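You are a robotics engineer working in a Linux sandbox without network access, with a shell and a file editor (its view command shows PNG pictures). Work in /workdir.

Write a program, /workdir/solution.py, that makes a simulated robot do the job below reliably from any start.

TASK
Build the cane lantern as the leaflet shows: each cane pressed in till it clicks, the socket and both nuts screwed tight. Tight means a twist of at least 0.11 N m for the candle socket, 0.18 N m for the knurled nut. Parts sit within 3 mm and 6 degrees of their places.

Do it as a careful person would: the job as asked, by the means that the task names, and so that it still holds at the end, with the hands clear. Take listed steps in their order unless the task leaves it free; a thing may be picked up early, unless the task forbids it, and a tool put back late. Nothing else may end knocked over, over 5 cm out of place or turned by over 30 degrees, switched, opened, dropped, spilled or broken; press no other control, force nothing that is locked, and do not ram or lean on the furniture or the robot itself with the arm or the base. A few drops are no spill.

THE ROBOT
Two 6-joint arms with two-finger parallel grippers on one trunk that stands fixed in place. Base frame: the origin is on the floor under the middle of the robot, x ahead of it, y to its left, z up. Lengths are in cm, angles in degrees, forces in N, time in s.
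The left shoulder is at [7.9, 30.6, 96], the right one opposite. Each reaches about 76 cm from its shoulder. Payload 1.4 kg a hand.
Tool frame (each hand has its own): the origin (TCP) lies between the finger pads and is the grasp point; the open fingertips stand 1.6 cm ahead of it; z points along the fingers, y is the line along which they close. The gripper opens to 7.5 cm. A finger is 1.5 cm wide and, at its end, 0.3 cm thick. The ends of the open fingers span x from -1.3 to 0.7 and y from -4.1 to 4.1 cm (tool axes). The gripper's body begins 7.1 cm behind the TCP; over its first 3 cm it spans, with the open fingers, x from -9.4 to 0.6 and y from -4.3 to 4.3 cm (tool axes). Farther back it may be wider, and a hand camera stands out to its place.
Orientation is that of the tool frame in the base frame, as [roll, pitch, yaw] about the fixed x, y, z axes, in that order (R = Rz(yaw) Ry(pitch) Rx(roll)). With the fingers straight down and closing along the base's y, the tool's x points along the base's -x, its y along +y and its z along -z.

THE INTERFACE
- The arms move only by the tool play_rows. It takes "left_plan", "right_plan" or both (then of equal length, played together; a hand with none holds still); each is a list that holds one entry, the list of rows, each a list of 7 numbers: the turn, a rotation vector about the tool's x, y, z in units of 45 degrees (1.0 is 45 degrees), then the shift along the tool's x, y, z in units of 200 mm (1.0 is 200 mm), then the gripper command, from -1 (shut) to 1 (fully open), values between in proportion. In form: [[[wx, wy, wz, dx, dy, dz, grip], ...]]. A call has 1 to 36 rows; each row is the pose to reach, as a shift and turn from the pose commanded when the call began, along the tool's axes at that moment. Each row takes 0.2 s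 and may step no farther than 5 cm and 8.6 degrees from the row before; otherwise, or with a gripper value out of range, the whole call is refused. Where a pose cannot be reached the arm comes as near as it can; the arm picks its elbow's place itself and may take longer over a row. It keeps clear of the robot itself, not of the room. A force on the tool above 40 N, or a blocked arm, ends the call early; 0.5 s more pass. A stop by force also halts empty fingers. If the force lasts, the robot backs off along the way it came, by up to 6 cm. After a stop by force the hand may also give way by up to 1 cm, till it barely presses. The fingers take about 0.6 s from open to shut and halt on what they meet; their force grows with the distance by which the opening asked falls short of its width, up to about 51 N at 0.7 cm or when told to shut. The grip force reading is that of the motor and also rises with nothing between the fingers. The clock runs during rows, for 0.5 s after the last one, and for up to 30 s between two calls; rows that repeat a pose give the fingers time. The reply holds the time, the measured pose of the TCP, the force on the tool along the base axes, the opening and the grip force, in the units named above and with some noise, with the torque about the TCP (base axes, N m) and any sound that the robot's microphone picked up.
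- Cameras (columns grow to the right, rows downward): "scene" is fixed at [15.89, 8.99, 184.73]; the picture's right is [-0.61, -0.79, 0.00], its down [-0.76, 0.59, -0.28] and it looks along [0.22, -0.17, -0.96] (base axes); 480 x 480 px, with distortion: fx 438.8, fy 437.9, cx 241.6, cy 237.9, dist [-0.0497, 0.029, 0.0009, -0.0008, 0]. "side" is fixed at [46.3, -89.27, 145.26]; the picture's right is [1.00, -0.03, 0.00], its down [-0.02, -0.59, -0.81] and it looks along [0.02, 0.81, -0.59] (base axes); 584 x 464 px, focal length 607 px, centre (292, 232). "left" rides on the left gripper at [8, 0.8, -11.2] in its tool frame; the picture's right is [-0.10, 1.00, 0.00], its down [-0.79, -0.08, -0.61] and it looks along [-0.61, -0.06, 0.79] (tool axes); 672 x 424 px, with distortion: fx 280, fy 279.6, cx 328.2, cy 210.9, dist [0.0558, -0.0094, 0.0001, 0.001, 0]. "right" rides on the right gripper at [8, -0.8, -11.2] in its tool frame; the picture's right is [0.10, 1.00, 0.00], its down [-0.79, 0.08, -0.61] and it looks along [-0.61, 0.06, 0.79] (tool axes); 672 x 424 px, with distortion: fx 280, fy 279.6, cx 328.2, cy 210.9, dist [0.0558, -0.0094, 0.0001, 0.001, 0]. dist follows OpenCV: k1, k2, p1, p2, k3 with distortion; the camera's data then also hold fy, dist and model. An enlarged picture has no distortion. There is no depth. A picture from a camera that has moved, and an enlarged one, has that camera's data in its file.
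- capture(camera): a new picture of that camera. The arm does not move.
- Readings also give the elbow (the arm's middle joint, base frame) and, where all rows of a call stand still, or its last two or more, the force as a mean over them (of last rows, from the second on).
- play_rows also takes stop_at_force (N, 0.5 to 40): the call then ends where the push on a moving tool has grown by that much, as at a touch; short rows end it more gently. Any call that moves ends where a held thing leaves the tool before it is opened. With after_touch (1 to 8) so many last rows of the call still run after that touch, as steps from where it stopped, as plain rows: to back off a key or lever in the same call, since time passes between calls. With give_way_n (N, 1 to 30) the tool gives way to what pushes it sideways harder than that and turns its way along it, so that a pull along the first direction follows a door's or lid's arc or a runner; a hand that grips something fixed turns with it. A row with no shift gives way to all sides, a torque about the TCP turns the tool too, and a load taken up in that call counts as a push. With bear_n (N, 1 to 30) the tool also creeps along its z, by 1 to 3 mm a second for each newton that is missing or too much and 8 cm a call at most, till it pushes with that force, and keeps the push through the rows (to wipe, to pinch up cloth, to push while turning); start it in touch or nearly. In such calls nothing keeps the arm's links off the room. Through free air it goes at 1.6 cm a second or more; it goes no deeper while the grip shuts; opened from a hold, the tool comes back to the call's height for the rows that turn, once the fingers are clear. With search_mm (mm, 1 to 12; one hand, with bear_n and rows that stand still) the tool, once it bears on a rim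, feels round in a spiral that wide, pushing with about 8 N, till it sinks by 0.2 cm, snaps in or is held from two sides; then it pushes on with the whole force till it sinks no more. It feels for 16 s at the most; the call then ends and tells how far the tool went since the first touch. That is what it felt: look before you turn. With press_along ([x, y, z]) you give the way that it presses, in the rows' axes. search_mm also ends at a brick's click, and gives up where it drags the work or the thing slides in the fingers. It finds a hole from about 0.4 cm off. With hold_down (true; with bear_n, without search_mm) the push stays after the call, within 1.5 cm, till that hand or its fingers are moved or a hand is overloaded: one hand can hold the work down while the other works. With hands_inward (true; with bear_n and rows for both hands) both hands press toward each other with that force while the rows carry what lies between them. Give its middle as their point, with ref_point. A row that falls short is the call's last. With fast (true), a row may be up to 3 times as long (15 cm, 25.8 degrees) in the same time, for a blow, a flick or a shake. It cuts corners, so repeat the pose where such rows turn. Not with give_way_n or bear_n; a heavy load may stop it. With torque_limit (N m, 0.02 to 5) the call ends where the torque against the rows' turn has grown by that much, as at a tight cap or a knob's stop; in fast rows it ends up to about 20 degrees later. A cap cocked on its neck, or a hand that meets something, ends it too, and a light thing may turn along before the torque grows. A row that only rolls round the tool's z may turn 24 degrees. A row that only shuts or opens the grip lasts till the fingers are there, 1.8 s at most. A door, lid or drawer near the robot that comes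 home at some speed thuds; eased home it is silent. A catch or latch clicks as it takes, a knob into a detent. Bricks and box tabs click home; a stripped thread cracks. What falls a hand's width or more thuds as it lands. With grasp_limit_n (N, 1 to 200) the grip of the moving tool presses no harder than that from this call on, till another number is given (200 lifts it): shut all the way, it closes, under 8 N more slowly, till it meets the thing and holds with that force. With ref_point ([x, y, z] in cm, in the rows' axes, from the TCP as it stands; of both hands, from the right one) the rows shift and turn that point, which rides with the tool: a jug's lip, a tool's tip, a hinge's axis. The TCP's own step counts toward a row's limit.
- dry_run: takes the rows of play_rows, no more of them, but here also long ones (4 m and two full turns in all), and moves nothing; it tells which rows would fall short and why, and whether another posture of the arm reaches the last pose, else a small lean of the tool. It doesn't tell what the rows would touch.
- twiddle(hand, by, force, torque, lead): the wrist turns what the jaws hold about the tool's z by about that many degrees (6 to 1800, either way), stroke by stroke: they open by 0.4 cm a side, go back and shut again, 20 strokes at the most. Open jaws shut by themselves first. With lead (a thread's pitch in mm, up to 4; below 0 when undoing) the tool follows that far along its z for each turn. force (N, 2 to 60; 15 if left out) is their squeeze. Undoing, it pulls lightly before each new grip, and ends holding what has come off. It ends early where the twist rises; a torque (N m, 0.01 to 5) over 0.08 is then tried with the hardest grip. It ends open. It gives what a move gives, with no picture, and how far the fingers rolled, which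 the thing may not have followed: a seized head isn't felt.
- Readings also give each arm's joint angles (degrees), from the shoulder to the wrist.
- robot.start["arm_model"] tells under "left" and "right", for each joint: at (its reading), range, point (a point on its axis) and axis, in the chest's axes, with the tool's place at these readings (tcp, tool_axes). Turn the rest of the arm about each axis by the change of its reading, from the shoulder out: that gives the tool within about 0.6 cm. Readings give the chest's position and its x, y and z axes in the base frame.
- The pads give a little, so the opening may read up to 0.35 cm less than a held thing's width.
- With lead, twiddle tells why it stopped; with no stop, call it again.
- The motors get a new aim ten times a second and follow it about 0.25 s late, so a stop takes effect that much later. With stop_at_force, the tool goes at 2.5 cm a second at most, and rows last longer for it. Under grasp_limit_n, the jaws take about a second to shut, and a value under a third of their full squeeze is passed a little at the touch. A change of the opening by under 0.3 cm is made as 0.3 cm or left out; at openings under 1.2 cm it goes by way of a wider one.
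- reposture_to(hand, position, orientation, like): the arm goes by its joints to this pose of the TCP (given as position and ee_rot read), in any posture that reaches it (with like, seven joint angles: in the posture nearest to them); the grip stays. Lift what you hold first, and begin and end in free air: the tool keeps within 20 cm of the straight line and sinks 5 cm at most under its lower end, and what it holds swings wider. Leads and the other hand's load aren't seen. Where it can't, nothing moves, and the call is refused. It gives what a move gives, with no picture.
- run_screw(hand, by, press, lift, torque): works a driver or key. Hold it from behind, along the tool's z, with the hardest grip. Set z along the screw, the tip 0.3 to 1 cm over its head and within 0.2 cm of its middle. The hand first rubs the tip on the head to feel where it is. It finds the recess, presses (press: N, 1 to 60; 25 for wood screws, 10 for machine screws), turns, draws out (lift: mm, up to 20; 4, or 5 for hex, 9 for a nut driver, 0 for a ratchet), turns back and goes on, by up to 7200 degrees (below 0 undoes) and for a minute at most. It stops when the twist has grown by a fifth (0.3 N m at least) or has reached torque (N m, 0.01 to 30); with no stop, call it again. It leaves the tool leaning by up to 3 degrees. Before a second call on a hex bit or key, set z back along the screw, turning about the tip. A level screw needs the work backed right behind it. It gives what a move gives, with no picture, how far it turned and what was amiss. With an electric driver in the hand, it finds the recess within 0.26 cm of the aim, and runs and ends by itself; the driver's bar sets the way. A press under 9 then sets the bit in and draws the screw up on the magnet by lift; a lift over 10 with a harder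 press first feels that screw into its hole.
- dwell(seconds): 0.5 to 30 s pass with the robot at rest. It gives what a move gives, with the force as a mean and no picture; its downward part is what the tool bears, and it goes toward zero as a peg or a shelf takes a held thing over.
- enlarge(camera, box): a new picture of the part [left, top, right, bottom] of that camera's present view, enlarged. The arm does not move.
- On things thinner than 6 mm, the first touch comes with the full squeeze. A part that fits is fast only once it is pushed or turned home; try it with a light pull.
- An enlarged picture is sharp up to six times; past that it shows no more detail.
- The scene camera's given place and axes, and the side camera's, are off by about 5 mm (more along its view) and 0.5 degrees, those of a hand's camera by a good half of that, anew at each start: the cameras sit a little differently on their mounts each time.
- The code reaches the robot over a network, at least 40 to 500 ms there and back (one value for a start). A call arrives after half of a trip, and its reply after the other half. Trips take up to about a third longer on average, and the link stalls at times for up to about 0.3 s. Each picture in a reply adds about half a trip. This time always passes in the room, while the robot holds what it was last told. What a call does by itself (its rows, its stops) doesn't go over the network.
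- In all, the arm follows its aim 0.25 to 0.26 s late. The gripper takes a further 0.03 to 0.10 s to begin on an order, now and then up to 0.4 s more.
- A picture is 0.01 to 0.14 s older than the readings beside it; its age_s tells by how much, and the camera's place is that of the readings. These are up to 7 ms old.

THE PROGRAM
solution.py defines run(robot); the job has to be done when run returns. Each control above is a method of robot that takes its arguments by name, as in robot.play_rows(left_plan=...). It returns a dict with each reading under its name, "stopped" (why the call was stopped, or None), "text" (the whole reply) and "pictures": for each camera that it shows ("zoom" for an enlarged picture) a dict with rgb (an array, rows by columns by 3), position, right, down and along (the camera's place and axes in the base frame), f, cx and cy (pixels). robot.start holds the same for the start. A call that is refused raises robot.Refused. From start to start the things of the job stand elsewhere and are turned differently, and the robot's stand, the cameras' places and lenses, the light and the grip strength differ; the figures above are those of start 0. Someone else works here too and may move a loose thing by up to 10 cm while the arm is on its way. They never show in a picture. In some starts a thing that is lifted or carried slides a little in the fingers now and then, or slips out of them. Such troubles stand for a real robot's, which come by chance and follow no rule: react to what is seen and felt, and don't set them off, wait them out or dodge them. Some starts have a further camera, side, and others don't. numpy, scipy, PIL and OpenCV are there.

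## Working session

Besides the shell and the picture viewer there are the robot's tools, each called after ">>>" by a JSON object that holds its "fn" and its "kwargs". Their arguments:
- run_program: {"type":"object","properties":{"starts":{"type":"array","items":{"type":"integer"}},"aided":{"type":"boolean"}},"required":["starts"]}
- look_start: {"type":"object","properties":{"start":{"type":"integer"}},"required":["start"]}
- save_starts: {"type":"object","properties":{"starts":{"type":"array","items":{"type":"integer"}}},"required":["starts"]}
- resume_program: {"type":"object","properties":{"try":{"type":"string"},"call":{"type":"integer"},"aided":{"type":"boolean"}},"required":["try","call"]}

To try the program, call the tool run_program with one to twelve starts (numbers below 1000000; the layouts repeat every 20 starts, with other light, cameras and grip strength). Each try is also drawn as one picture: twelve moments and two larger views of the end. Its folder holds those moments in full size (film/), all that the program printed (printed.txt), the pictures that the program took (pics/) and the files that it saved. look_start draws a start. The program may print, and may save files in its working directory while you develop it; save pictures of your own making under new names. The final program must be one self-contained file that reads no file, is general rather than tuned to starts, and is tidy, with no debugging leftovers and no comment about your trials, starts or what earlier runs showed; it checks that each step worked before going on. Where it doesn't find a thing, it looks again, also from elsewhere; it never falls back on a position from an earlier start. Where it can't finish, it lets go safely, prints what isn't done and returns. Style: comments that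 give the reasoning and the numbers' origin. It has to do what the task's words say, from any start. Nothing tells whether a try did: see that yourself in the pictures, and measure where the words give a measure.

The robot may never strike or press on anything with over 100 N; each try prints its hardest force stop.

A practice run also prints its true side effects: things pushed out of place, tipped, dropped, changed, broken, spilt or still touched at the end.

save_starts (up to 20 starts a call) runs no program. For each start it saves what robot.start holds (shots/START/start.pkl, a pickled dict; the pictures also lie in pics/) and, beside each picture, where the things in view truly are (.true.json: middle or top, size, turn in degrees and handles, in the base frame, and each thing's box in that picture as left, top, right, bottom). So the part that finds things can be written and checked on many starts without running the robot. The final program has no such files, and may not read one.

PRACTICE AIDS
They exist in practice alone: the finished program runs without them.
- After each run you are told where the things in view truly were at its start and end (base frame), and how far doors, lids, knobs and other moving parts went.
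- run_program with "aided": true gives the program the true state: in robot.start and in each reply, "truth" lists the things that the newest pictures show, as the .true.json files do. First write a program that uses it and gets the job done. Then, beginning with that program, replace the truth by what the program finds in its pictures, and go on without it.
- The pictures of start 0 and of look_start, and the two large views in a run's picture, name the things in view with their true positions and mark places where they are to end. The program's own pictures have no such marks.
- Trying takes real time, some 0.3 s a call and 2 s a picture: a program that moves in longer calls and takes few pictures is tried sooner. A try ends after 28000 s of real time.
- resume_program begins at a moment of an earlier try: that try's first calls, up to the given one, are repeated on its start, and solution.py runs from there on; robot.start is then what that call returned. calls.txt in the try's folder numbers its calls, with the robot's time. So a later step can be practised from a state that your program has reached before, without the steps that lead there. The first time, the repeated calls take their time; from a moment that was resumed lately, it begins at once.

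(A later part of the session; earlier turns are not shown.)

```bash
cd /workdir; cat src/e_*.py src/f_*.py
```

```text
# ---------------------------------------------------------------- one arm

JOINTS = [0, 1, 3, 4, 5, 6]  # the third of the seven listed joints never moves
SPRINGS = np.radians([80, 80, 80, 10, 10, 10])  # N m per degree that a joint lags, from pressing on a table
MID_POSTURE = np.array([20.0, 35, 85, 55, 90, 0])  # the joint angles over the middle of the table
FULL_OPENING = 7.5
PINCH = np.array([0, 0, 1.0])  # parts are taken with their axis through this point, 0.6 behind the fingertips


def pinching(point, heading, lean):
    """The hand pose that has an upright axis between the pads and the fingers' lowest corner level with point."""
    above = 0.6 * (np.cos(np.radians(lean)) + abs(np.sin(np.radians(lean))))
    return hand_pose(point + above * UP, heading, lean) @ frame(-PINCH)


# A finger in slices: z in the tool frame, x of its back edge (the front edge is at 0.6), and its inner and outer
# faces as distances from the pad.  The ends are from the robot's description, the rest is from pictures.
FINGER = np.array([[1.6, -0.6, 0.0, 0.3], [-0.7, -2.55, 0.0, 0.7], [-4.9, -6.2, 0.5, 2.2], [-7.1, -9.4, 0.8, 2.4]])


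def finger_corners(opening, side, margin):
    return np.array([[x, side * (opening / 2 + y), z + margin] for z, back, inner, outer in FINGER
                     for x in (back - margin, 0.6 + margin) for y in (inner - margin, outer + margin)])


@lru_cache(None)
def hand_points(opening):
    """Points on fingers, body and camera, in the tool frame."""
    points = []
    for z in np.arange(1.6, -7.2, -0.58):
        back, inner, outer = (np.interp(-z, -FINGER[:, 0], FINGER[:, k]) for k in (1, 2, 3))
        points += [[x, side * (opening / 2 + y), z] for x in np.linspace(back, 0.6, 3 + int(-back))
                   for y in (inner, outer) for side in (-1, 1)]
    points += [[x, y, -7.1] for x in np.linspace(-9.4, 0.6, 9) for y in np.linspace(-4.3, 4.3, 8)]
    points += [[x, y, -10.1] for x in (-9.4, 0.6) for y in np.linspace(-4.3, 4.3, 8)]
    points += [[x, y, -11.2] + 1.6 * side * axis for x, y in ((8, -0.8), (8, 0.8)) for axis in np.eye(3) for side in (-1, 1)]
    points += [[x, 0, -11.2] for x in (2, 3.5, 5)]
    return np.array(points)


class Arm:
    """Moves one arm to true poses.

    The readings are off by some degrees: each joint has an offset that changes slowly with its angle and load.
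    Once the offsets and the camera's seat are known, poses are converted between "as read" and "true" both ways.
    """

    def __init__(self, robot, side):
        self.robot, self.side = robot, side
        start, model = robot.start, robot.start['arm_model'][side]
        chest = frame(start['chest position'], squared_up(np.array(start['chest axes']).T))
        self.rest = np.array(model['at'])[JOINTS]
        self.limits = np.array(model['range'], float)[JOINTS]
        self.pivots = carried(chest, np.array(model['point'])[JOINTS])
        self.axes = np.array(model['axis'])[JOINTS] @ chest[:3, :3].T
        self.axes /= np.linalg.norm(self.axes, axis=1)[:, None]
        self.rest_tool = chest @ frame(model['tcp'], squared_up(np.array(model['tool_axes']).T))
        self.shoulder = self.pivots[0]
        self.outward = np.sign(self.shoulder[1])
        self.offset_terms = np.zeros((4, 6))
        self.opening = FULL_OPENING
        self.middle = 0.0  # the y at which the fingers really meet, learned from looking at what they hold
        self.name = None  # the part between the fingers
        self.load, self.held = None, None  # once it is lifted: its shape, and its pose in the tool frame
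        self.origin = None  # the poses of hand and part where it was taken
        self.weight = 0.0
        self.trail = np.zeros(6)
        self.heard = ''
        self.take_readings(start)
        self.command = self.read.copy()
        self.lens = start['pictures'][side]
        # The camera's seat is from the robot's description; the places stated with pictures are some mm off.
        axes = np.array([[-0.098 * self.outward, 0.995, 0], [-0.787, -0.078 * self.outward, -0.612],
                         [-0.609, -0.060 * self.outward, 0.791]])
        self.stated_seat = frame([8, 0.8 * self.outward, -11.2], squared_up(axes.T))
        self.seat = self.stated_seat.copy()

    # Kinematics

    def forward(self, q):
        """The tool's pose, and its Jacobian in cm and degrees per degree."""
        R, t, axes, pivots = np.eye(3), np.zeros(3), [], []
        for axis, pivot, angle in zip(self.axes, self.pivots, q - self.rest):
            axes.append(R @ axis)
            pivots.append(R @ pivot + t)
            turn = rot(axis * angle)
            t, R = t + R @ (pivot - turn @ pivot), R @ turn
        T = frame(t, R) @ self.rest_tool
        return T, np.vstack([np.radians(np.cross(axes, T[:3, 3] - pivots)).T, np.transpose(axes)])

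    def solve(self, T):
        """Joint angles for a pose, and how far (cm, or 3 degrees) they fall short of it."""
        swing = bearing(T[:3, 3] - self.shoulder)
        q = np.r_[swing * self.axes[0, 2], MID_POSTURE[1:]]
        seed, jacobian = self.forward(q)
        q[5] = wrapped(heading_of(T) - heading_of(seed)) * np.sign(jacobian[5, 5])
        weight = np.array([1, 1, 1, 0.35, 0.35, 0.35])
        for _ in range(30):
            q = np.clip(q, *self.limits.T)
            now, jacobian = self.forward(q)
            miss, jacobian = gap_to(now, T) * weight, jacobian * weight[:, None]
            if np.linalg.norm(miss) < 0.003:
                break
            step = np.linalg.solve(jacobian.T @ jacobian + 1e-4 * np.eye(6), jacobian.T @ miss)
            q = q + step * min(1, 25 / np.abs(step).max())
        return q, np.linalg.norm(miss)

    def slack(self, T):
        """Degrees left to the nearest joint stop, less 2 for the model's error; negative out of reach."""
        q, miss = self.solve(T)
        if miss > 0.05:
            return -miss
        q = q - self.offsets(q)
        room = np.minimum(q - self.limits[:, 0], self.limits[:, 1] - q)
        # The elbow is straight at about 15 degrees, and a nearly straight arm is hard to steer.  The other bounds
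        # keep upper arm, forearm and hand off the trunk, as dry runs show it.
        nearest = flat_distance(carried(T, [[8, 0, -11.2], [-9, 0, -8], [0, 0, -20]]), np.zeros(3)).min()
        return min(room.min() - 2, q[2] - 24, 2 * min(66 - q[0], q[1] + 22, 143 - q[2] - max(q[0] - 5, 0) / 2), 4 * (nearest - 19))

    def offset_basis(self, q):
        """What a joint's offset may follow: nothing, its angle (twice), and the lever that gravity has on it."""
        angle = np.radians(q - MID_POSTURE)
        return np.array([np.ones(6), np.sin(angle), np.cos(angle) - 1, 3 * self.forward(q)[1][2]])

    def offsets(self, q):
        return np.sum(self.offset_terms * self.offset_basis(q), 0)

    def as_true(self, read, q):
        return self.forward(q + self.offsets(q))[0] @ inv(self.forward(q)[0]) @ read

    def as_read(self, T):
        q = self.solve(T)[0]
        return self.forward(q - self.offsets(q - self.offsets(q)))[0] @ inv(self.forward(q)[0]) @ T

    def sprung(self, command, force, point):
        """The command that, with the tool held at the given one, exerts force (N) at a point of the tool frame."""
        q = self.solve(command)[0]
        now, jacobian = self.forward(q)
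        moment = np.cross(now[:3, :3] @ point, force)
        torques = (np.degrees(jacobian[:3]).T @ force + jacobian[3:].T @ moment) / 100
        return self.forward(q + torques / SPRINGS)[0] @ inv(now) @ command

    def command_for(self, goal):
        command = self.as_read(goal)
        return command if self.load is None else self.sprung(command, self.weight * UP, self.held[:3, 3])

    # Readings

    def take_readings(self, reply):
        roll, pitch, yaw = reply[self.side + '_ee_rot']
        self.read = frame(reply[self.side + '_position'], rot([0, 0, yaw]) @ rot([0, pitch, 0]) @ rot([roll, 0, 0]))
        self.q = np.array(reply[self.side + '_joint angles'])[JOINTS]
        self.width = reply[self.side + '_width']
        self.twist = reply[self.side + '_moment'][2]
        self.met_twist = 'torque' in (reply.get('stopped') or '')
        self.heard += reply.get('heard') or ''
        self.reply = reply

    @property
    def pose(self):
        return self.as_true(self.read, self.q)

    def bulk(self):
        """Points on the hand and on what it holds, in the tool frame."""
        points = hand_points(round(max(self.opening, self.width), 1))
        return points if self.load is None else np.vstack([points, carried(self.held, self.load.hull(0))])

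    def look(self, points=None):
        """A picture from the hand's camera at its true pose, enlarged round the points if some are given."""
        box = None if points is None else self.view_from(self.pose, self.width).box_round(points)
        if box is None:
            picture = self.robot.capture(camera=self.side)['pictures'][self.side]
        else:
            picture = self.robot.enlarge(camera=self.side, box=box)['pictures']['zoom']
        return self.view_from(self.pose, self.width, picture)

    def view_from(self, pose, opening, picture=None):
        view = View(picture or self.lens, pose @ self.seat)
        view.fingers = [carried(pose, finger_corners(opening, side, 0.2)) for side in (-1, 1)]
        return view

    # Moves

    def play(self, commands, openings=None, **options):
        """Play commands (poses as read), one a row, with the opening asked in each row.  False if it was stopped."""
        openings = [self.opening] * len(commands) if openings is None else openings
        for first in range(0, len(commands), 36):
            part = commands[first:first + 36]
            steps = [inv(self.command) @ T for T in part]
            rows = [np.r_[rotvec(s[:3, :3]) / 45, s[:3, 3] / 20, 2 * w / FULL_OPENING - 1].tolist()
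                    for s, w in zip(steps, openings[first:])]
            self.take_readings(self.robot.play_rows(**{self.side + '_plan': [rows]}, **options))
            self.command, self.opening = part[-1], openings[first + len(part) - 1]
            fell_short = 'out of reach' in self.reply['text'] and np.linalg.norm((self.read - self.command)[:3, 3]) > 1.5
            if self.reply['stopped'] or fell_short:
                self.command = self.read.copy()
                return False
        return True

    @staticmethod
    def line(start, goal, speed):
        """Rows along a straight line, at speed in cm/s; a row lasts 0.2 s and may turn by 8.6 degrees."""
        gap = gap_to(start, goal)
        count = int(max(1, np.ceil(np.linalg.norm(gap[:3]) / (0.2 * speed)), np.ceil(np.linalg.norm(gap[3:]) / 8)))
        return [nudged(start, gap * k / count) for k in range(1, count + 1)]

    def sweep(self, start, goal, speed):
        """Rows that turn all joints evenly, which keeps clear of their stops, lifted where that way would sag."""
        (a, _), (b, _) = self.solve(start), self.solve(goal)
        ends = [gap_to(self.forward(q)[0], T) for q, T in ((a, start), (b, goal))]
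        way = [nudged(self.forward(a + (b - a) * s)[0], ends[0] * (1 - s) + ends[1] * s) for s in np.linspace(0, 1, 201)]
        gaps = np.array([gap_to(*pair) for pair in zip(way, way[1:])])
        effort = np.cumsum(np.maximum(np.linalg.norm(gaps[:, :3], axis=1) / (0.2 * speed), np.linalg.norm(gaps[:, 3:], axis=1) / 7))
        count, rows = int(np.ceil(effort[-1])), []
        for k in 1 + np.searchsorted(effort, effort[-1] * np.arange(1, count) / max(count, 1)):
            sag = np.interp(k, [0, 200], [start[2, 3], goal[2, 3]]) - way[k][2, 3]
            while sag > 0.3 and self.solve(raised(way[k], sag + 0.3))[1] > 0.01:
                sag -= 0.5
            rows.append(raised(way[k], max(sag, 0)))
        return rows + [goal]

    def way_up(self, pose, rise):
        """Poses that lead up from this one, drawn in as far as reach demands."""
        if self.slack(raised(pose, rise)) >= 0:
            return [raised(pose, rise)]
        inward, way, count = toward(bearing(self.shoulder - pose[:3, 3])), [pose], max(int(np.ceil(rise / 2)), 1)
        for _ in range(count):
            above = raised(way[-1], rise / count)
            drawn_in = (frame(above[:3, 3] + by * inward, above[:3, :3]) for by in np.arange(0, 6, 0.25))
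            way.append(next((T for T in drawn_in if self.slack(T) >= 0), above))
        return way[1:]

    def run_rows(self, commands):
        if not self.play(commands):
            raise Setback('a move was cut short')

    def move(self, *goals, speed=16.0, opening=None):
        """Go through true poses and let the arm come to rest.  Short or upright stretches are straight."""
        rows = [self.command]
        for goal in map(self.command_for, goals):
            gap = gap_to(rows[-1], goal)
            straight = np.linalg.norm(gap[:2]) < 4 and np.linalg.norm(gap[3:]) < 10
            rows += (self.line if straight else self.sweep)(rows[-1], goal, speed)
        if opening is not None:
            self.opening = opening
        self.trail = np.r_[0, 0, 0.25, 0, 0, 0]  # friction keeps a slowly sinking hand this far above its command
        self.run_rows(rows[1:] + rows[-1:] * (2 + int(speed / 6)))

    @property
    def tip(self):
        """The frame on the tool that is steered: the load's underside, or else the point between the pads."""
        return frame(PINCH) if self.load is None else frame(self.held[:3, 3])

    def aimed(self, goal):
        """The command for a true pose that allows for the way the tool trails its commands."""
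        return nudged(self.command_for(goal) @ self.tip, -self.trail) @ inv(self.tip)

    def steer(self, goal, learn=True):
        """A slow, short move.  Returns how far off it ends, and in free air makes up half of that next time:
        the joints stick and slip by about a millimetre, so that a full correction would overshoot."""
        target = self.aimed(goal)
        self.run_rows(self.line(self.command, target, 3) + [target])
        miss = gap_to(goal @ self.tip, self.pose @ self.tip)
        if learn:
            if np.linalg.norm(miss[:3]) > 2:
                raise Setback('the hand does not follow')
            self.trail = self.trail + np.clip(0.5 * miss, -0.4, 0.4)
        return miss[:3]

    def settle(self, goal, aside=0.08, height=np.inf):
        """Steer to a goal again and again till the tool is that close to it."""
        for _ in range(5):
            miss = self.steer(goal)
            if np.linalg.norm(miss[:2]) < aside and abs(miss[2]) < height:
                break

    def press(self, goal, force):
        """Push the load, which is stopped at goal, straight down with a force in N."""
        target = self.sprung(self.aimed(goal), -force * UP, self.tip[:3, 3])
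        self.run_rows(self.line(self.command, target, 3) + [target] * 3)

    def grip(self, opening, force=None):
        options = {} if force is None else {'grasp_limit_n': force}
        self.play([self.command] * 2, [opening] * 2, **options)

# ---------------------------------------------------------------- finding the parts on the table

class TopView:
    """The table as seen from straight above, pieced together from enlarged pictures of one camera."""

    CELL = 0.25
    LEVEL = 1.2  # drawn for this height above the table, about the middle of the flat parts

    def __init__(self, views, table, shoulders):
        self.eye, self.table = views[0].pose[:3, 3], table
        x, y = np.meshgrid(np.arange(15, 95, self.CELL), np.arange(-70, 70, self.CELL), indexing='ij')
        self.grid = np.stack([x, y, 0 * x + table + self.LEVEL], -1)
        tones, depth = np.zeros(self.grid.shape, np.float32), np.zeros(x.shape)
        for view in views:
            pixels = view.project(self.grid)
            inside = np.minimum(pixels, view.size - 1 - pixels).min(-1).clip(0, 10) * view.f[0]
            better = (inside > depth) & ~view.covered(pixels.reshape(-1, 2)).reshape(x.shape)
            tones[better] = sampled(cv2.GaussianBlur(view.tones, (0, 0), 1.0), pixels)[better]
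            depth[better] = inside[better]

        middle = (depth > 0) & (np.abs(x - 55) < 18) & (np.abs(y) < 45)  # most of this is bare table
        self.warm, self.green, self.light = np.moveaxis(tones - np.median(tones[middle], 0), -1, 0)
        plain = (depth > 0) & (np.abs(self.warm) < 0.07) & (np.abs(self.green) < 0.04) & (np.abs(self.light) < 0.45)
        _, labels, stats, _ = cv2.connectedComponentsWithStats(self.opened(plain, 1.5), connectivity=4)
        self.top = self.filled(labels == 1 + np.argmax(stats[1:, cv2.CC_STAT_AREA]))
        self.in_sight = depth > 0
        self.timber = (self.warm > 0.35) & self.top
        self.brass = self.timber & (self.green > 0.075)
        self.unclaimed = self.top.copy()
        self.likely = np.min([flat_distance(self.grid, s) for s in shoulders], 0) < 76  # the arms' reach

    def opened(self, mask, size):
        return cv2.morphologyEx(mask.astype(np.uint8), cv2.MORPH_OPEN, np.ones([int(size / self.CELL) | 1] * 2))

    @staticmethod
    def filled(mask):
        hull = cv2.convexHull(cv2.findNonZero(mask.astype(np.uint8)))
        return cv2.fillConvexPoly(np.zeros(mask.shape, np.uint8), hull, 1) > 0

    def distance_to(self, mask):
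        return cv2.distanceTransform((~mask).astype(np.uint8), cv2.DIST_L2, 5) * self.CELL

    def along_ray(self, points, height):
        """Where the camera's rays through these points pass a height above the table."""
        ray = np.asarray(points, float) - self.eye
        return self.eye + ray * (self.table + height - self.eye[2]) / ray[..., 2:]

    def cells(self, points):
        """The (column, row) at which points are drawn."""
        return (self.along_ray(points, self.LEVEL) - self.grid[0, 0])[..., 1::-1] / self.CELL

    def bare(self, points):
        """Whether points at the table's height lie on its top and in front of the leaflet."""
        return sampled((self.top & self.likely).astype(np.float32), self.cells(points)[None])[0]

    def mean_over(self, image, region):
        """At each cell, the mean of the image over a region of offsets (x, y) from it."""
        span = np.arange(-15, 15.01, self.CELL)
        kernel = region(*np.meshgrid(span, span, indexing='ij')).astype(np.float32)
        return cv2.filter2D(image.astype(np.float32), -1, kernel / kernel.sum(), borderType=cv2.BORDER_CONSTANT)

    def band(self, image, inner, outer):
        return self.mean_over(image, lambda x, y: (np.hypot(x, y) >= inner) & (np.hypot(x, y) < outer))

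    def best(self, score, least, shape, height=LEVEL):
        """The place on the table with the highest score, which is then claimed; None if it is under least."""
        score = np.where(self.unclaimed & self.likely, cv2.GaussianBlur(score, (0, 0), 1), -np.inf)
        cell = np.unravel_index(np.argmax(score), score.shape)
        if score[cell] < least:
            return None
        pose = upright(np.r_[self.along_ray(self.grid[cell], height)[:2], self.table])
        self.claim(shape, pose)
        return pose

    def claim(self, shape, pose):
        drawn = np.zeros(self.top.shape, np.uint8)
        for barrel in shape.barrels + shape.screens:
            corners = self.cells(carried(pose, Shape([barrel]).hull(0.5)))
            cv2.fillConvexPoly(drawn, cv2.convexHull(np.int32(np.round(corners))), 1)
        self.unclaimed &= drawn == 0

    def rack(self, side):
        length, width = np.array(RACK_SIZE) / 2
        inside = self.mean_over(self.timber, lambda x, y: (np.abs(x) < length) & (np.abs(y) < width))
        around = self.mean_over(self.timber, lambda x, y: (np.abs(x) < length + 2) & (np.abs(y) < width + 1.5))
        return self.best(np.where(self.grid[..., 1] * side > 0, 1.5 * inside - around, 0), 0.55, FULL_RACK)

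    def foot(self, shape):
        """A wooden disc that is not hollow.  Once the ring is on, that is what shows, and it is drawn larger."""
        height = max(high for _, _, radius, _, high, _ in shape.barrels if radius > RING_BORE) - 0.8
        bore, rim = np.array([RING_BORE, PLATE_RADIUS]) * (1 + height / (self.eye[2] - self.table))
        inside = np.minimum(2 * self.band(self.timber, 0, bore), self.band(self.timber, bore, rim))
        pose = self.best(inside - self.band(self.timber, rim, rim + 1.5), 0.5, Shape(), height)
        if pose is None:
            return None
        posts = (STATIONS[list(POSTS), None] + np.linspace(2.5, 9, 14)[:, None] * UP)
        brass = cv2.GaussianBlur(self.brass.astype(np.float32), (0, 0), 2)
        turned = [pose @ upright(0, yaw) for yaw in range(0, 180, 2)]
        pose = max(turned, key=lambda T: sampled(brass, self.cells(carried(T, posts))).sum())
        self.claim(shape, pose)
        return pose

    def ring(self):
        timber = self.timber & self.unclaimed
        score = (self.band(timber, RING_BORE, PLATE_RADIUS) - self.band(timber, 0, RING_BORE)
                 - 0.5 * self.band(timber, PLATE_RADIUS, PLATE_RADIUS + 1.5))
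        return self.best(score, 0.6, RING, 0.7)

    def leave_out_leaflets(self):
        """The leaflet's drawings pass for parts.  They are the large wooden patches left, and all behind them."""
        timber = cv2.morphologyEx((self.timber & self.unclaimed).astype(np.uint8), cv2.MORPH_CLOSE, np.ones((5, 5)))
        _, labels, stats, _ = cv2.connectedComponentsWithStats(self.opened(timber, 1.0))
        wooden = np.bincount(labels.ravel(), ~self.brass.ravel()) * self.CELL ** 2
        drawings = (wooden > 15)[labels] & (labels > 0)
        self.likely &= self.distance_to(np.logical_or.accumulate(drawings, 0)) > 2.5

    def brass_disc(self, shape, height):
        """A socket or a nut.  The other kit's washer lies between them in size, so the rim must be where it belongs."""
        brass, radius = self.brass & self.unclaimed, shape.radius
        clear = self.band(self.in_sight & ~brass, radius + 0.2, radius + 0.7)
        return self.best(self.band(brass, 0, radius - 0.1) + clear - 1, 0.55, shape, height)

    def drab(self):
        """The cells that hold no strong colour."""
        return self.distance_to((np.abs(self.warm) > 0.4) | (np.abs(self.green) > 0.07) | ~self.top) > 0.6

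    def candle(self):
        """A pale spot that, unlike the leaflet's paper, stands out from the table on every side."""
        pale = self.drab() * (self.warm + 0.15 * self.light.clip(0))
        sides = [self.mean_over(pale, lambda x, y, d=d: np.hypot(x - d[0], y - d[1]) < 0.8)
                 for d in 3 * toward(np.arange(0, 360, 45))]
        return self.best(self.band(pale, 0, 1.9) - np.max(sides, 0), 0.03, CANDLE, CANDLE.height / 2)

    def up_along(self, image, heights):
        """At each cell, the mean of the image where the camera sees these heights above it."""
        return np.mean([sampled(image, self.cells(self.grid + (z - self.LEVEL) * UP)) for z in heights], 0)

    def tint(self):
        """The faint green of glass, and the cells in which it can be told."""
        usable = self.drab() & self.unclaimed
        return usable * self.green.clip(-0.01, 0.03), usable

    def glass(self):
        """Only its wall shows: rings at several heights."""
        tint, usable = self.tint()
        wall, share = (self.up_along(self.band(image, GLASS.radius - 0.5, GLASS.radius), np.linspace(0.5, 7.1, 7))
                       for image in (tint, usable))
        return self.best(wall / np.maximum(share, 0.6) - self.band(tint, 6, 9), 0.011, GLASS)

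    def stray_wood(self):
        return (self.timber & ~self.brass & self.unclaimed).astype(np.float32)

    def cane(self):
        wood = self.stray_wood()
        return self.best(self.up_along(wood, np.linspace(0.7, 7.5, 9)) - self.band(wood, 1, 2), 0.3, CANE)

    def fallen(self, image, least, shape):
        """A bar of a fallen part's size, at any turn."""
        def bar(yaw, margin):
            (c, s, _), (length, width) = toward(yaw), (shape.laid[0].height / 2 + margin, shape.height / 2 + margin)
            return self.mean_over(image, lambda x, y: (np.abs(c * x + s * y) < length) & (np.abs(c * y - s * x) < width))

        yaws = np.arange(0, 180, 7.5)
        scores = np.array([bar(yaw, 0) - bar(yaw, 1.5) / 2 for yaw in yaws])
        pose = self.best(scores.max(0), least, Shape(), shape.height / 2)
        if pose is None:
            return None
        column, row = np.int32(np.round(self.cells(pose[:3, 3] + shape.height / 2 * UP)))
        return pose @ upright(0, yaws[np.argmax(scores[:, row, column])])

    def other_things(self):
        """Barrels over whatever else stands on the table, as tall as the other kit's pegs."""
        odd = self.opened((np.abs(self.warm) > 0.15) & self.unclaimed & (self.distance_to(~self.top) > 1), 1.0)
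        lattice = (slice(None, None, 6),) * 2
        return [(x, y, 1.0, self.table, self.table + 10) for x, y, _ in self.grid[lattice][odd[lattice] > 0]]
```

```bash
cd /workdir; cat src/g_*.py
```

```text
# ---------------------------------------------------------------- what stands where

LARGE = ('foot', 'left rack', 'right rack')
LOOSE = ('socket', 'candle', 'glass', 'ring', 'nut 1', 'nut 2')

# How far a thing may differ from where it was noted, as three shifts and three turns.
ANYWHERE = [2, 2, 2, 6, 6, 6]  # seen by an arm that is not calibrated yet
ON_TABLE = [1.5, 1.5, 0.3, 0.3, 0.3, 3]
IN_HAND = [0.2, 0.12, 0.15, 0.7, 2, 1]  # in the tool's axes: the pads leave it free mainly in x and about y
SLID = [0.6, 0.12, 0.6, 0.7, 8, 1]


def clearance(points, barrels):
    """The least distance from points to barrels (x, y, radius, bottom, top), each taken down to the table."""
    if len(barrels) == 0:
        return np.inf
    aside = flat_distance(points[:, None], barrels[:, :3]) - barrels[:, 2]
    above = points[:, 2:] - barrels[:, 4]
    return (np.hypot(aside.clip(0), above.clip(0)) + np.maximum(aside, above).clip(max=0)).min()


def hidden(eye, points, barrels):
    """The share of points that barrels hide from eye."""
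    return np.any([ray_hits(eye, points, barrel, 0) < 1 for barrel in barrels], 0).mean()


def beyond(eye, points, height):
    """Where the rays from eye through points come down to a height."""
    return eye + (points - eye) * (eye[2] - height) / np.maximum(eye[2] - points[:, 2:], 0.1)


def levelled(T, height):
    return upright(np.r_[T[:2, 3], height], bearing(T[:3, 0]))


class Calibration:
    """Least squares over sightings of level plates, for the arms' offsets and camera seats and the plates' poses."""

    # How large each unknown may be.  Per arm: four terms for each joint's offset (the robot's description gives
    # 2 to 6 degrees in all), then the seat's shifts and turns.  Per plate: x, y and yaw.  Last, the table.
    ARM_SPREAD = np.r_[[0.6, 1.2, 1.2, 2.5, 2, 3.5], [0.7] * 6, [0.5] * 6, [0.4] * 6, [0.3] * 3, [0.35] * 3]
    SPREAD = np.r_[ARM_SPREAD, ARM_SPREAD, [1, 1, 10] * 2, 0.3]

    def __init__(self, arms, plates):
        self.arms, self.surveyed, self.plates = arms, plates, dict(plates)
        self.sightings = []
        self.x = np.zeros(len(self.SPREAD))

    def count(self, arm):
        return sum(sighting[0] is arm for sighting in self.sightings)

    def add(self, arm, name, seen):
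        self.sightings.append((arm, name, arm.q, arm.read, seen))
        for _ in range(4):
            normal, pull = np.diag(self.SPREAD ** -2), -self.x / self.SPREAD ** 2
            for sighting in self.sightings:
                miss, slopes = self.linearised(*sighting)
                weighted = slopes.T / np.sqrt(1 + miss @ miss / 20)  # a stray sighting counts for less
                normal, pull = normal + weighted @ slopes, pull + weighted @ miss
            self.x += np.linalg.solve(normal, pull)
            for each, own in zip(self.arms, self.x[:60].reshape(2, 30)):
                each.offset_terms = own[:24].reshape(4, 6).copy()
                each.seat = each.stated_seat @ frame(own[24:27], rot(own[27:]))
            for plate, (x, y, yaw) in zip(self.surveyed, self.x[60:66].reshape(2, 3)):
                self.plates[plate] = nudged(self.surveyed[plate], np.array([x, y, self.x[66], 0, 0, yaw]))

    def discord(self):
        """The mean square of the sightings' misses, in units of their noise."""
        return np.mean([np.sum(self.linearised(*sighting)[0] ** 2) for sighting in self.sightings])

    def linearised(self, arm, name, q, read, seen):
        """A sighting's miss and its slopes, in units of its noise: 0.2 degrees, and what that makes at its range."""
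        tool = arm.as_true(read, q)
        camera = tool @ arm.seat
        plate = camera @ seen

        def at_plate(twists, origin):
            return np.vstack([twists[:3] + np.radians(np.cross(twists[3:].T, plate[:3, 3] - origin)).T, twists[3:]])

        joints = at_plate(arm.forward(q + arm.offsets(q))[1], tool[:3, 3])
        slopes = np.zeros((6, len(self.x)))
        own, its = 30 * self.arms.index(arm), 60 + 3 * list(self.surveyed).index(name)
        slopes[:, own:own + 24] = np.tile(joints, 4) * arm.offset_basis(q).ravel()
        slopes[:, own + 24:own + 30] = at_plate(np.kron(np.eye(2), camera[:3, :3]), camera[:3, 3])
        slopes[[0, 1, 5, 2], [its, its + 1, its + 2, 66]] = -1
        noise = np.repeat([np.radians(0.2) * np.linalg.norm(seen[:3, 3]), 0.2], 3)
        return gap_to(plate, self.plates[name]) / noise, slopes / noise[:, None]


class Bench:
    """The table and the things on it."""

    def __init__(self, robot, arms):
        self.robot, self.arms = robot, arms
        self.table = 74.0  # a table's usual height; calibrate() measures it
        self.shapes = {name: SHAPES[kind_of(name)] for name in LOOSE}
        self.shapes.update({'foot': FOOT, 'left rack': FULL_RACK, 'right rack': FULL_RACK})  # these change with the work
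        self.poses = {}
        self.others = []
        self.top_view = None
        self.scene_error = np.zeros(3)

    def scene_views(self):
        whole = View(self.robot.capture(camera='scene')['pictures']['scene'])
        corners = np.array([[0, 0, 0], [0, 33, 0], [33, 0, 0], [33, 33, 0]])
        boxes = [whole.box_round(corners + [x, y, self.table]) for x in (20, 53) for y in (-66, -33, 0, 33)]
        return [whole] + [View(self.robot.enlarge(camera='scene', box=box)['pictures']['zoom']) for box in boxes if box]

    def read_off(self, views, names, error, others=()):
        """Find the named things in pictures from one place.  Large ones come first, so as to rule them out."""
        top, shift = TopView(views, self.table, [arm.shoulder for arm in self.arms]), np.r_[error, 0, 0, 0]
        top.claim(Shape(screens=[(x, y, radius, 0, top.LEVEL, NOTHING) for x, y, radius, *_ in others]), upright(self.table * UP))
        for name in set(self.poses) - set(names):
            top.claim(self.shapes[name], nudged(self.poses[name], shift))
        large = {'left rack': lambda: top.rack(1), 'right rack': lambda: top.rack(-1),
                 'foot': lambda: top.foot(self.shapes['foot']), 'ring': top.ring}
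        small = {'socket': lambda: top.brass_disc(SOCKET, 1.0), 'nut': lambda: top.brass_disc(NUT, 0.8),
                 'candle': top.candle, 'glass': top.glass, 'cane': top.cane,
                 FALLEN + 'glass': lambda: top.fallen(top.tint()[0], 0.006, SHAPES[FALLEN + 'glass']),
                 FALLEN + 'cane': lambda: top.fallen(top.stray_wood(), 0.35, SHAPES[FALLEN + 'cane'])}
        found = {name: finder() for name, finder in large.items() if name in names}
        top.leave_out_leaflets()
        found.update({name: finder() for kind, finder in small.items() for name in names if kind_of(name) == kind})
        return top, {name: nudged(T, -shift) for name, T in found.items() if T is not None}

    def survey(self, names):
        """Find things with the scene camera, and those that it does not show with the hands' cameras."""
        for arm in self.arms:
            self.park(arm)
        self.top_view, found = self.read_off(self.scene_views(), names, self.scene_error)
        self.others = self.top_view.other_things()
        missing = [name for name in names if name not in found]
        for name, pose in found.items():
            self.note_found(name, pose)
        for (reach, swing), arm in product(((26, 35), (38, 10), (38, 50), (26, -15)), self.arms):
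            if missing:
                heading = -swing * arm.outward
                self.travel(arm, hand_pose(np.r_[(arm.shoulder + reach * toward(heading))[:2], self.table + 22], heading, 10))
                missing = self.scout(arm, missing)
        if missing:
            raise Lost(missing[0])

    def seek(self, name):
        """Find a part that may have fallen over.  Returns the name under which it is noted, or None."""
        for arm in self.arms:
            self.park(arm)
        views, guesses, seen = self.scene_views(), (name, FALLEN + name), []
        for guess in guesses:
            self.poses.pop(guess, None)
            self.shapes[guess] = SHAPES[kind_of(guess)]
        for guess in guesses:
            self.poses.update(self.read_off(views, [guess], self.scene_error, self.others)[1])
            if guess in self.poses:
                with suppress(Lost):
                    seen.append((self.look_out(guess, 0.65), guess, self.poses[guess]))
                del self.poses[guess]
        if not seen:
            return None
        _, guess, self.poses[guess] = max(seen, key=lambda sighting: sighting[0])
        return guess

    def note_found(self, name, pose):
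        if name == 'foot' and name in self.poses:  # from above, the foot looks the same after half a turn
            turn = bearing(pose[:3, 0]) - bearing(self.poses[name][:3, 0])
            pose = pose @ upright(0, wrapped(turn, 180) - turn)
        self.poses[name] = pose

    def scout(self, arm, names):
        """Search a hand camera's whole picture; what it seems to show is checked.  Returns the names still missing."""
        missing = list(names)
        for name, pose in self.read_off([arm.look()], names, np.zeros(3))[1].items():
            known = dict(self.poses)
            try:
                self.note_found(name, pose)
                self.spot(arm, name, 3.0, 0.7)
                missing.remove(name)
            except Lost:
                self.poses = known
        return missing

    def barrels(self, without=(), near=None):
        """All that a hand has to keep clear of."""
        rows = list(self.others)
        for name, pose in self.poses.items():
            if name not in without:
                for x, y, radius, low, high, _ in self.shapes[name].barrels + self.shapes[name].screens:
                    rows.append((*carried(pose, [x, y, 0])[:2], radius, pose[2, 3] + low, pose[2, 3] + high + 0.2))
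        rows = np.array(rows).reshape(-1, 5)
        return rows if near is None else rows[flat_distance(rows[:, :3], near) - rows[:, 2] < 22]

    @contextmanager
    def leaving_out(self, names):
        """For planning as if these things had been taken away."""
        poses, self.poses = self.poses, {name: pose for name, pose in self.poses.items() if name not in names}
        yield
        self.poses = poses

    # Getting about

    def headroom(self):
        return self.barrels()[:, 4].max(initial=self.table + POST_TOP) - self.table + 2

    def climb(self, arm, pose, room, bulk=None):
        """The way up from a pose till hand and load are room above the table."""
        return arm.way_up(pose, max(self.table + room - carried(pose, arm.bulk() if bulk is None else bulk)[:, 2].min(), 0))

    def travel(self, arm, goal, opening=None):
        """Up, across on the level and down to goal.  An empty hand passes above everything; a load goes as low
        as it can, so that it would not fall far; on the way the soft arm may dip by 1.5 cm."""
        for other in self.arms:
            if other is not arm:
                self.park(other)
        barrels, headroom, bulk = self.barrels(), self.headroom(), arm.bulk()
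        least = max(carried(T, bulk)[:, 2].min() for T in (arm.pose, goal)) - self.table
        for room in np.r_[np.arange(least, headroom, 1.5) if arm.load else [], headroom]:
            up, down = self.climb(arm, arm.pose, room), self.climb(arm, goal, room)[::-1]
            if all(clearance(carried(T, bulk), barrels) > 2.3 for T in up[-1:] + arm.sweep(up[-1], down[0], 8)):
                break
        arm.move(*up, up[-1], down[0], speed=12 if arm.load else 18, opening=opening)  # a pause keeps the corner sharp
        if not np.allclose(down[0], goal):
            arm.move(*down[1:], goal, speed=10)

    def park(self, arm):
        """Out to the side, where the arm hides nothing of the table and leaves the other one room."""
        swing = 70 * arm.outward
        goal = hand_pose(np.r_[(arm.shoulder + 27 * toward(swing))[:2], arm.shoulder[2] + 2], swing, 10)
        if flat_distance(arm.pose[:3, 3], goal[:3, 3]) > 4:
            arm.move(*self.climb(arm, arm.pose, self.headroom()), goal, speed=20)

    def nearest_arm(self, point):
        return min(self.arms, key=lambda arm: flat_distance(arm.shoulder, point))

    # Seeing

    def spot(self, arm, name, reach, least=0.55):
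        """Look at a thing, which may be reach cm off, and note where it stands.  Returns the fit's support."""
        guess = levelled(self.poses[name], self.table)
        view = arm.look(carried(guess, self.shapes[name].hull(reach + 0.5)))
        fit = self.best_fit(arm, name, view, guess, ON_TABLE, reach, least)
        self.poses[name] = fit.pose
        return fit.support

    def glance(self, arm, name, reach):
        """Spot a thing that was seen a moment ago, unless too little of it shows from here."""
        view, pose = arm.view_from(arm.pose, arm.width), self.poses[name]
        points = outline(self.as_seen(arm, name, pose), carried(inv(pose), view.pose[:3, 3]))[0]
        if view.clear(carried(pose, points)).sum() > 4 * self.shapes[name].radius + 12:
            self.spot(arm, name, reach)

    def as_seen(self, arm, name, pose):
        """A thing's shape with all that may hide it from the camera.  A held ring can be looked through."""
        shape = self.shapes[name] + self.screens_round(pose, [name])
        if not arm.load:
            return shape
        return shape + (RING_WALL if arm.name == 'ring' else arm.load).at(carried(inv(pose) @ arm.pose, arm.held[:3, 3])).as_screen()

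    def best_fit(self, arm, name, view, guess, spread, reach, least):
        """A thing's fit.  If the first is poor, a narrow search follows, since the built lantern's many edges can
        lead a wide one astray.  Other turns of foot and ring are tried only in a free view from afar."""
        shape, fits, afar = self.as_seen(arm, name, guess), [], reach > 2 and not arm.load
        turns = {'foot': (-8, 8, -16, 16), 'ring': (-8.6, 8.6)}.get(name, ()) if afar else ()
        for yaw, width in [(0, reach), (0, 0.6), (0, 0.3)] + [(yaw, reach) for yaw in turns]:
            fit = Fit(view, shape, guess @ upright(0, yaw), spread, width)
            fits.append(Fit(view, shape, fit.pose, spread, 0.3) if spread is ANYWHERE else fit)
            if fits[-1].support > 0.82:
                break
        fit = max(fits, key=lambda f: f.support)
        if name == 'foot' and afar:  # only the posts tell one station from the next
            turned = [fit.pose @ upright(0, STATION_ANGLES[k]) for k in (0, 1, -1, 2, -2, 3, -3)]
            brass = [sampled(view.tones, view.project(carried(T, POST_ENDS)))[..., GREEN].mean() for T in turned]
            other = Fit(view, shape, turned[np.argmax(brass)], spread, 0.3) if max(brass) > brass[0] + 0.05 else fit
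            fit = other if other.support > fit.support - 0.03 else fit
        if fit.support < least:
            raise Lost(name)
        return fit

    def screens_round(self, pose, without=(), material=NOTHING):
        """What stands round an upright pose, as screens in its frame.  Of a part's own material, they blank its
        outline from behind as well."""
        return Shape(screens=[(*carried(inv(pose), [x, y, pose[2, 3]])[:2], r, low - pose[2, 3], high - pose[2, 3], material)
                              for x, y, r, low, high in self.barrels(without, near=pose[:3, 3])])

    def stand_off(self, arm, near, marker):
        """A pose of the hand on its way to this one, with the load low over the table and seen against it, and
        with the marker in view but far enough off to be safe if it has been moved."""
        barrels, bulk, rim = self.barrels(near=near[:3, 3]), arm.bulk(), carried(arm.held, arm.load.hull(0.4, 5))
        wanted = carried(self.poses[marker], self.shapes[marker].hull(0)[::3])
        lowest, centre = carried(near, bulk)[:, 2].min() - self.table, (near @ arm.held)[:3, 3]
        shifts = np.array([[x, y, room - lowest] for x, y, room in product(range(-24, 25, 3), range(-24, 25, 3), (3, 7, 12))])
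        costs = (flat_distance(shifts, 0) + flat_distance(near[:3, 3] + shifts, arm.pose[:3, 3]) / 2 + 2 * (shifts[:, 2] + lowest)) / 80
        costs += (arm.load.radius + 5 - flat_distance((centre + shifts)[:, None], wanted).min(1)).clip(0) / 10
        best = (np.inf, near)
        for cost, shift in sorted(zip(costs, shifts), key=lambda option: option[0]):
            if cost > best[0]:
                break
            pose = frame(near[:3, 3] + shift, near[:3, :3])
            eye, below = carried(pose, arm.seat[:3, 3]), np.r_[(centre + shift)[:2], self.table]
            behind = beyond(eye, carried(pose, rim), self.table)
            for points in (behind, below + 5 * toward(np.arange(0, 360, 30))):
                cost += 1 - self.top_view.bare(points + self.scene_error).mean()
            if cost < best[0] and clearance(carried(pose, bulk), barrels) > 2.4:
                cost += hidden(eye, behind, barrels) + hidden(eye, wanted, arm.load.at(centre + shift).barrels) / 2
                cost += (1 - arm.view_from(pose, arm.width).clear(wanted).mean()) / 2
                if cost < best[0] and arm.slack(pose) > 3:
                    best = (cost, pose)
        return best[1]

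    def look_out(self, name, least=0.55):
        """Find a thing from above everything.  It may be hidden from one side."""
        point, shape = self.poses[name][:3, 3], self.shapes[name]
        arm = self.nearest_arm(point)
        for pose in self.viewpoints(arm, point, shape, 2):
            self.travel(arm, pose)
            with suppress(Lost):
                return self.spot(arm, name, 2.5, least)
        raise Lost(name)

    def calibrate(self):
        """Have both arms look at foot and ring from many sides, which tells their errors and the table's height."""
        surveyed = {name: self.poses[name] for name in ('foot', 'ring')}
        calibration = Calibration(self.arms, surveyed)
        for arm in self.arms:
            for name in sorted(surveyed, key=lambda name: flat_distance(surveyed[name][:3, 3], arm.shoulder)):
                failures = 0
                for pose in self.viewpoints(arm, self.poses[name][:3, 3], RING, 7):
                    try:
                        self.travel(arm, pose)
                        self.sight(arm, name, calibration)
                    except Setback:
                        failures += 1
                        if failures > 2:
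                            raise
        if calibration.discord() > 12:
            raise Setback('foot or ring was moved while it was being looked at')
        self.table = self.poses['foot'][2, 3]
        error = np.mean([surveyed[name][:3, 3] - self.poses[name][:3, 3] for name in surveyed], 0)
        self.scene_error += error * [1, 1, 0]
        for name in set(self.poses) - set(surveyed):
            self.poses[name] = nudged(self.poses[name], np.r_[-error, 0, 0, 0])

    def sight(self, arm, name, calibration):
        guess, reach = self.poses[name], 4.5 if calibration.count(arm) < 4 else 2.5
        view = arm.look(carried(guess, self.shapes[name].hull(reach)))
        fit = self.best_fit(arm, name, view, guess, ANYWHERE, reach, 0.7)
        calibration.add(arm, name, inv(view.pose) @ fit.pose)
        self.poses.update(calibration.plates)

    def viewpoints(self, arm, point, shape, count):
        """Poses above everything with a shape at point in plain view: the nearest, then the most unlike postures."""
        rim, options = point + (shape.radius + 0.2) * toward(np.arange(0, 360, 30)), []
        swing, level = bearing(point - arm.shoulder), self.table + self.headroom() + 1
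        barrels = [b for b in self.barrels(near=point) if flat_distance(b[:3], point) > max(b[2], shape.radius)]
        for roll, lean, back, higher in product((0, -35, 35, -70, 70), (0, 12, 25, 40), (-4, 2, 8, 14, 20, 26), (0, 8)):
            pose = hand_pose(point - back * toward(swing + roll / 2), swing + roll, lean)
            pose = raised(pose, level + higher - carried(pose, hand_points(FULL_OPENING))[:, 2].min())
            view = arm.view_from(pose, arm.opening)
            pixels, eye = view.project(rim), view.pose[:3, 3]
            steep = flat_distance(eye, point) < (1.2 if shape.holes else 2) * (eye[2] - point[2])  # or holes close up
            if steep and view.shows(pixels, 25).all() and view.covered(pixels).mean() < 0.3 and arm.slack(pose) > 3:
                options.append((np.linalg.norm(eye - point) + 12 * hidden(eye, rim, barrels), arm.solve(pose)[0], pose))
        options.sort(key=lambda option: option[0])
        options = [option for option in options if option[0] < options[0][0] + 12]
        chosen = options[:1]
        while len(chosen) < min(count, len(options)):
            chosen.append(max(options, key=lambda o: min(np.linalg.norm((o[1] - c[1]) * [1, 1, 1, 1, 1, 0.5]) for c in chosen)))
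        return [pose for _, _, pose in sorted(chosen, key=lambda c: (c is not chosen[0], c[1][5]))]
```

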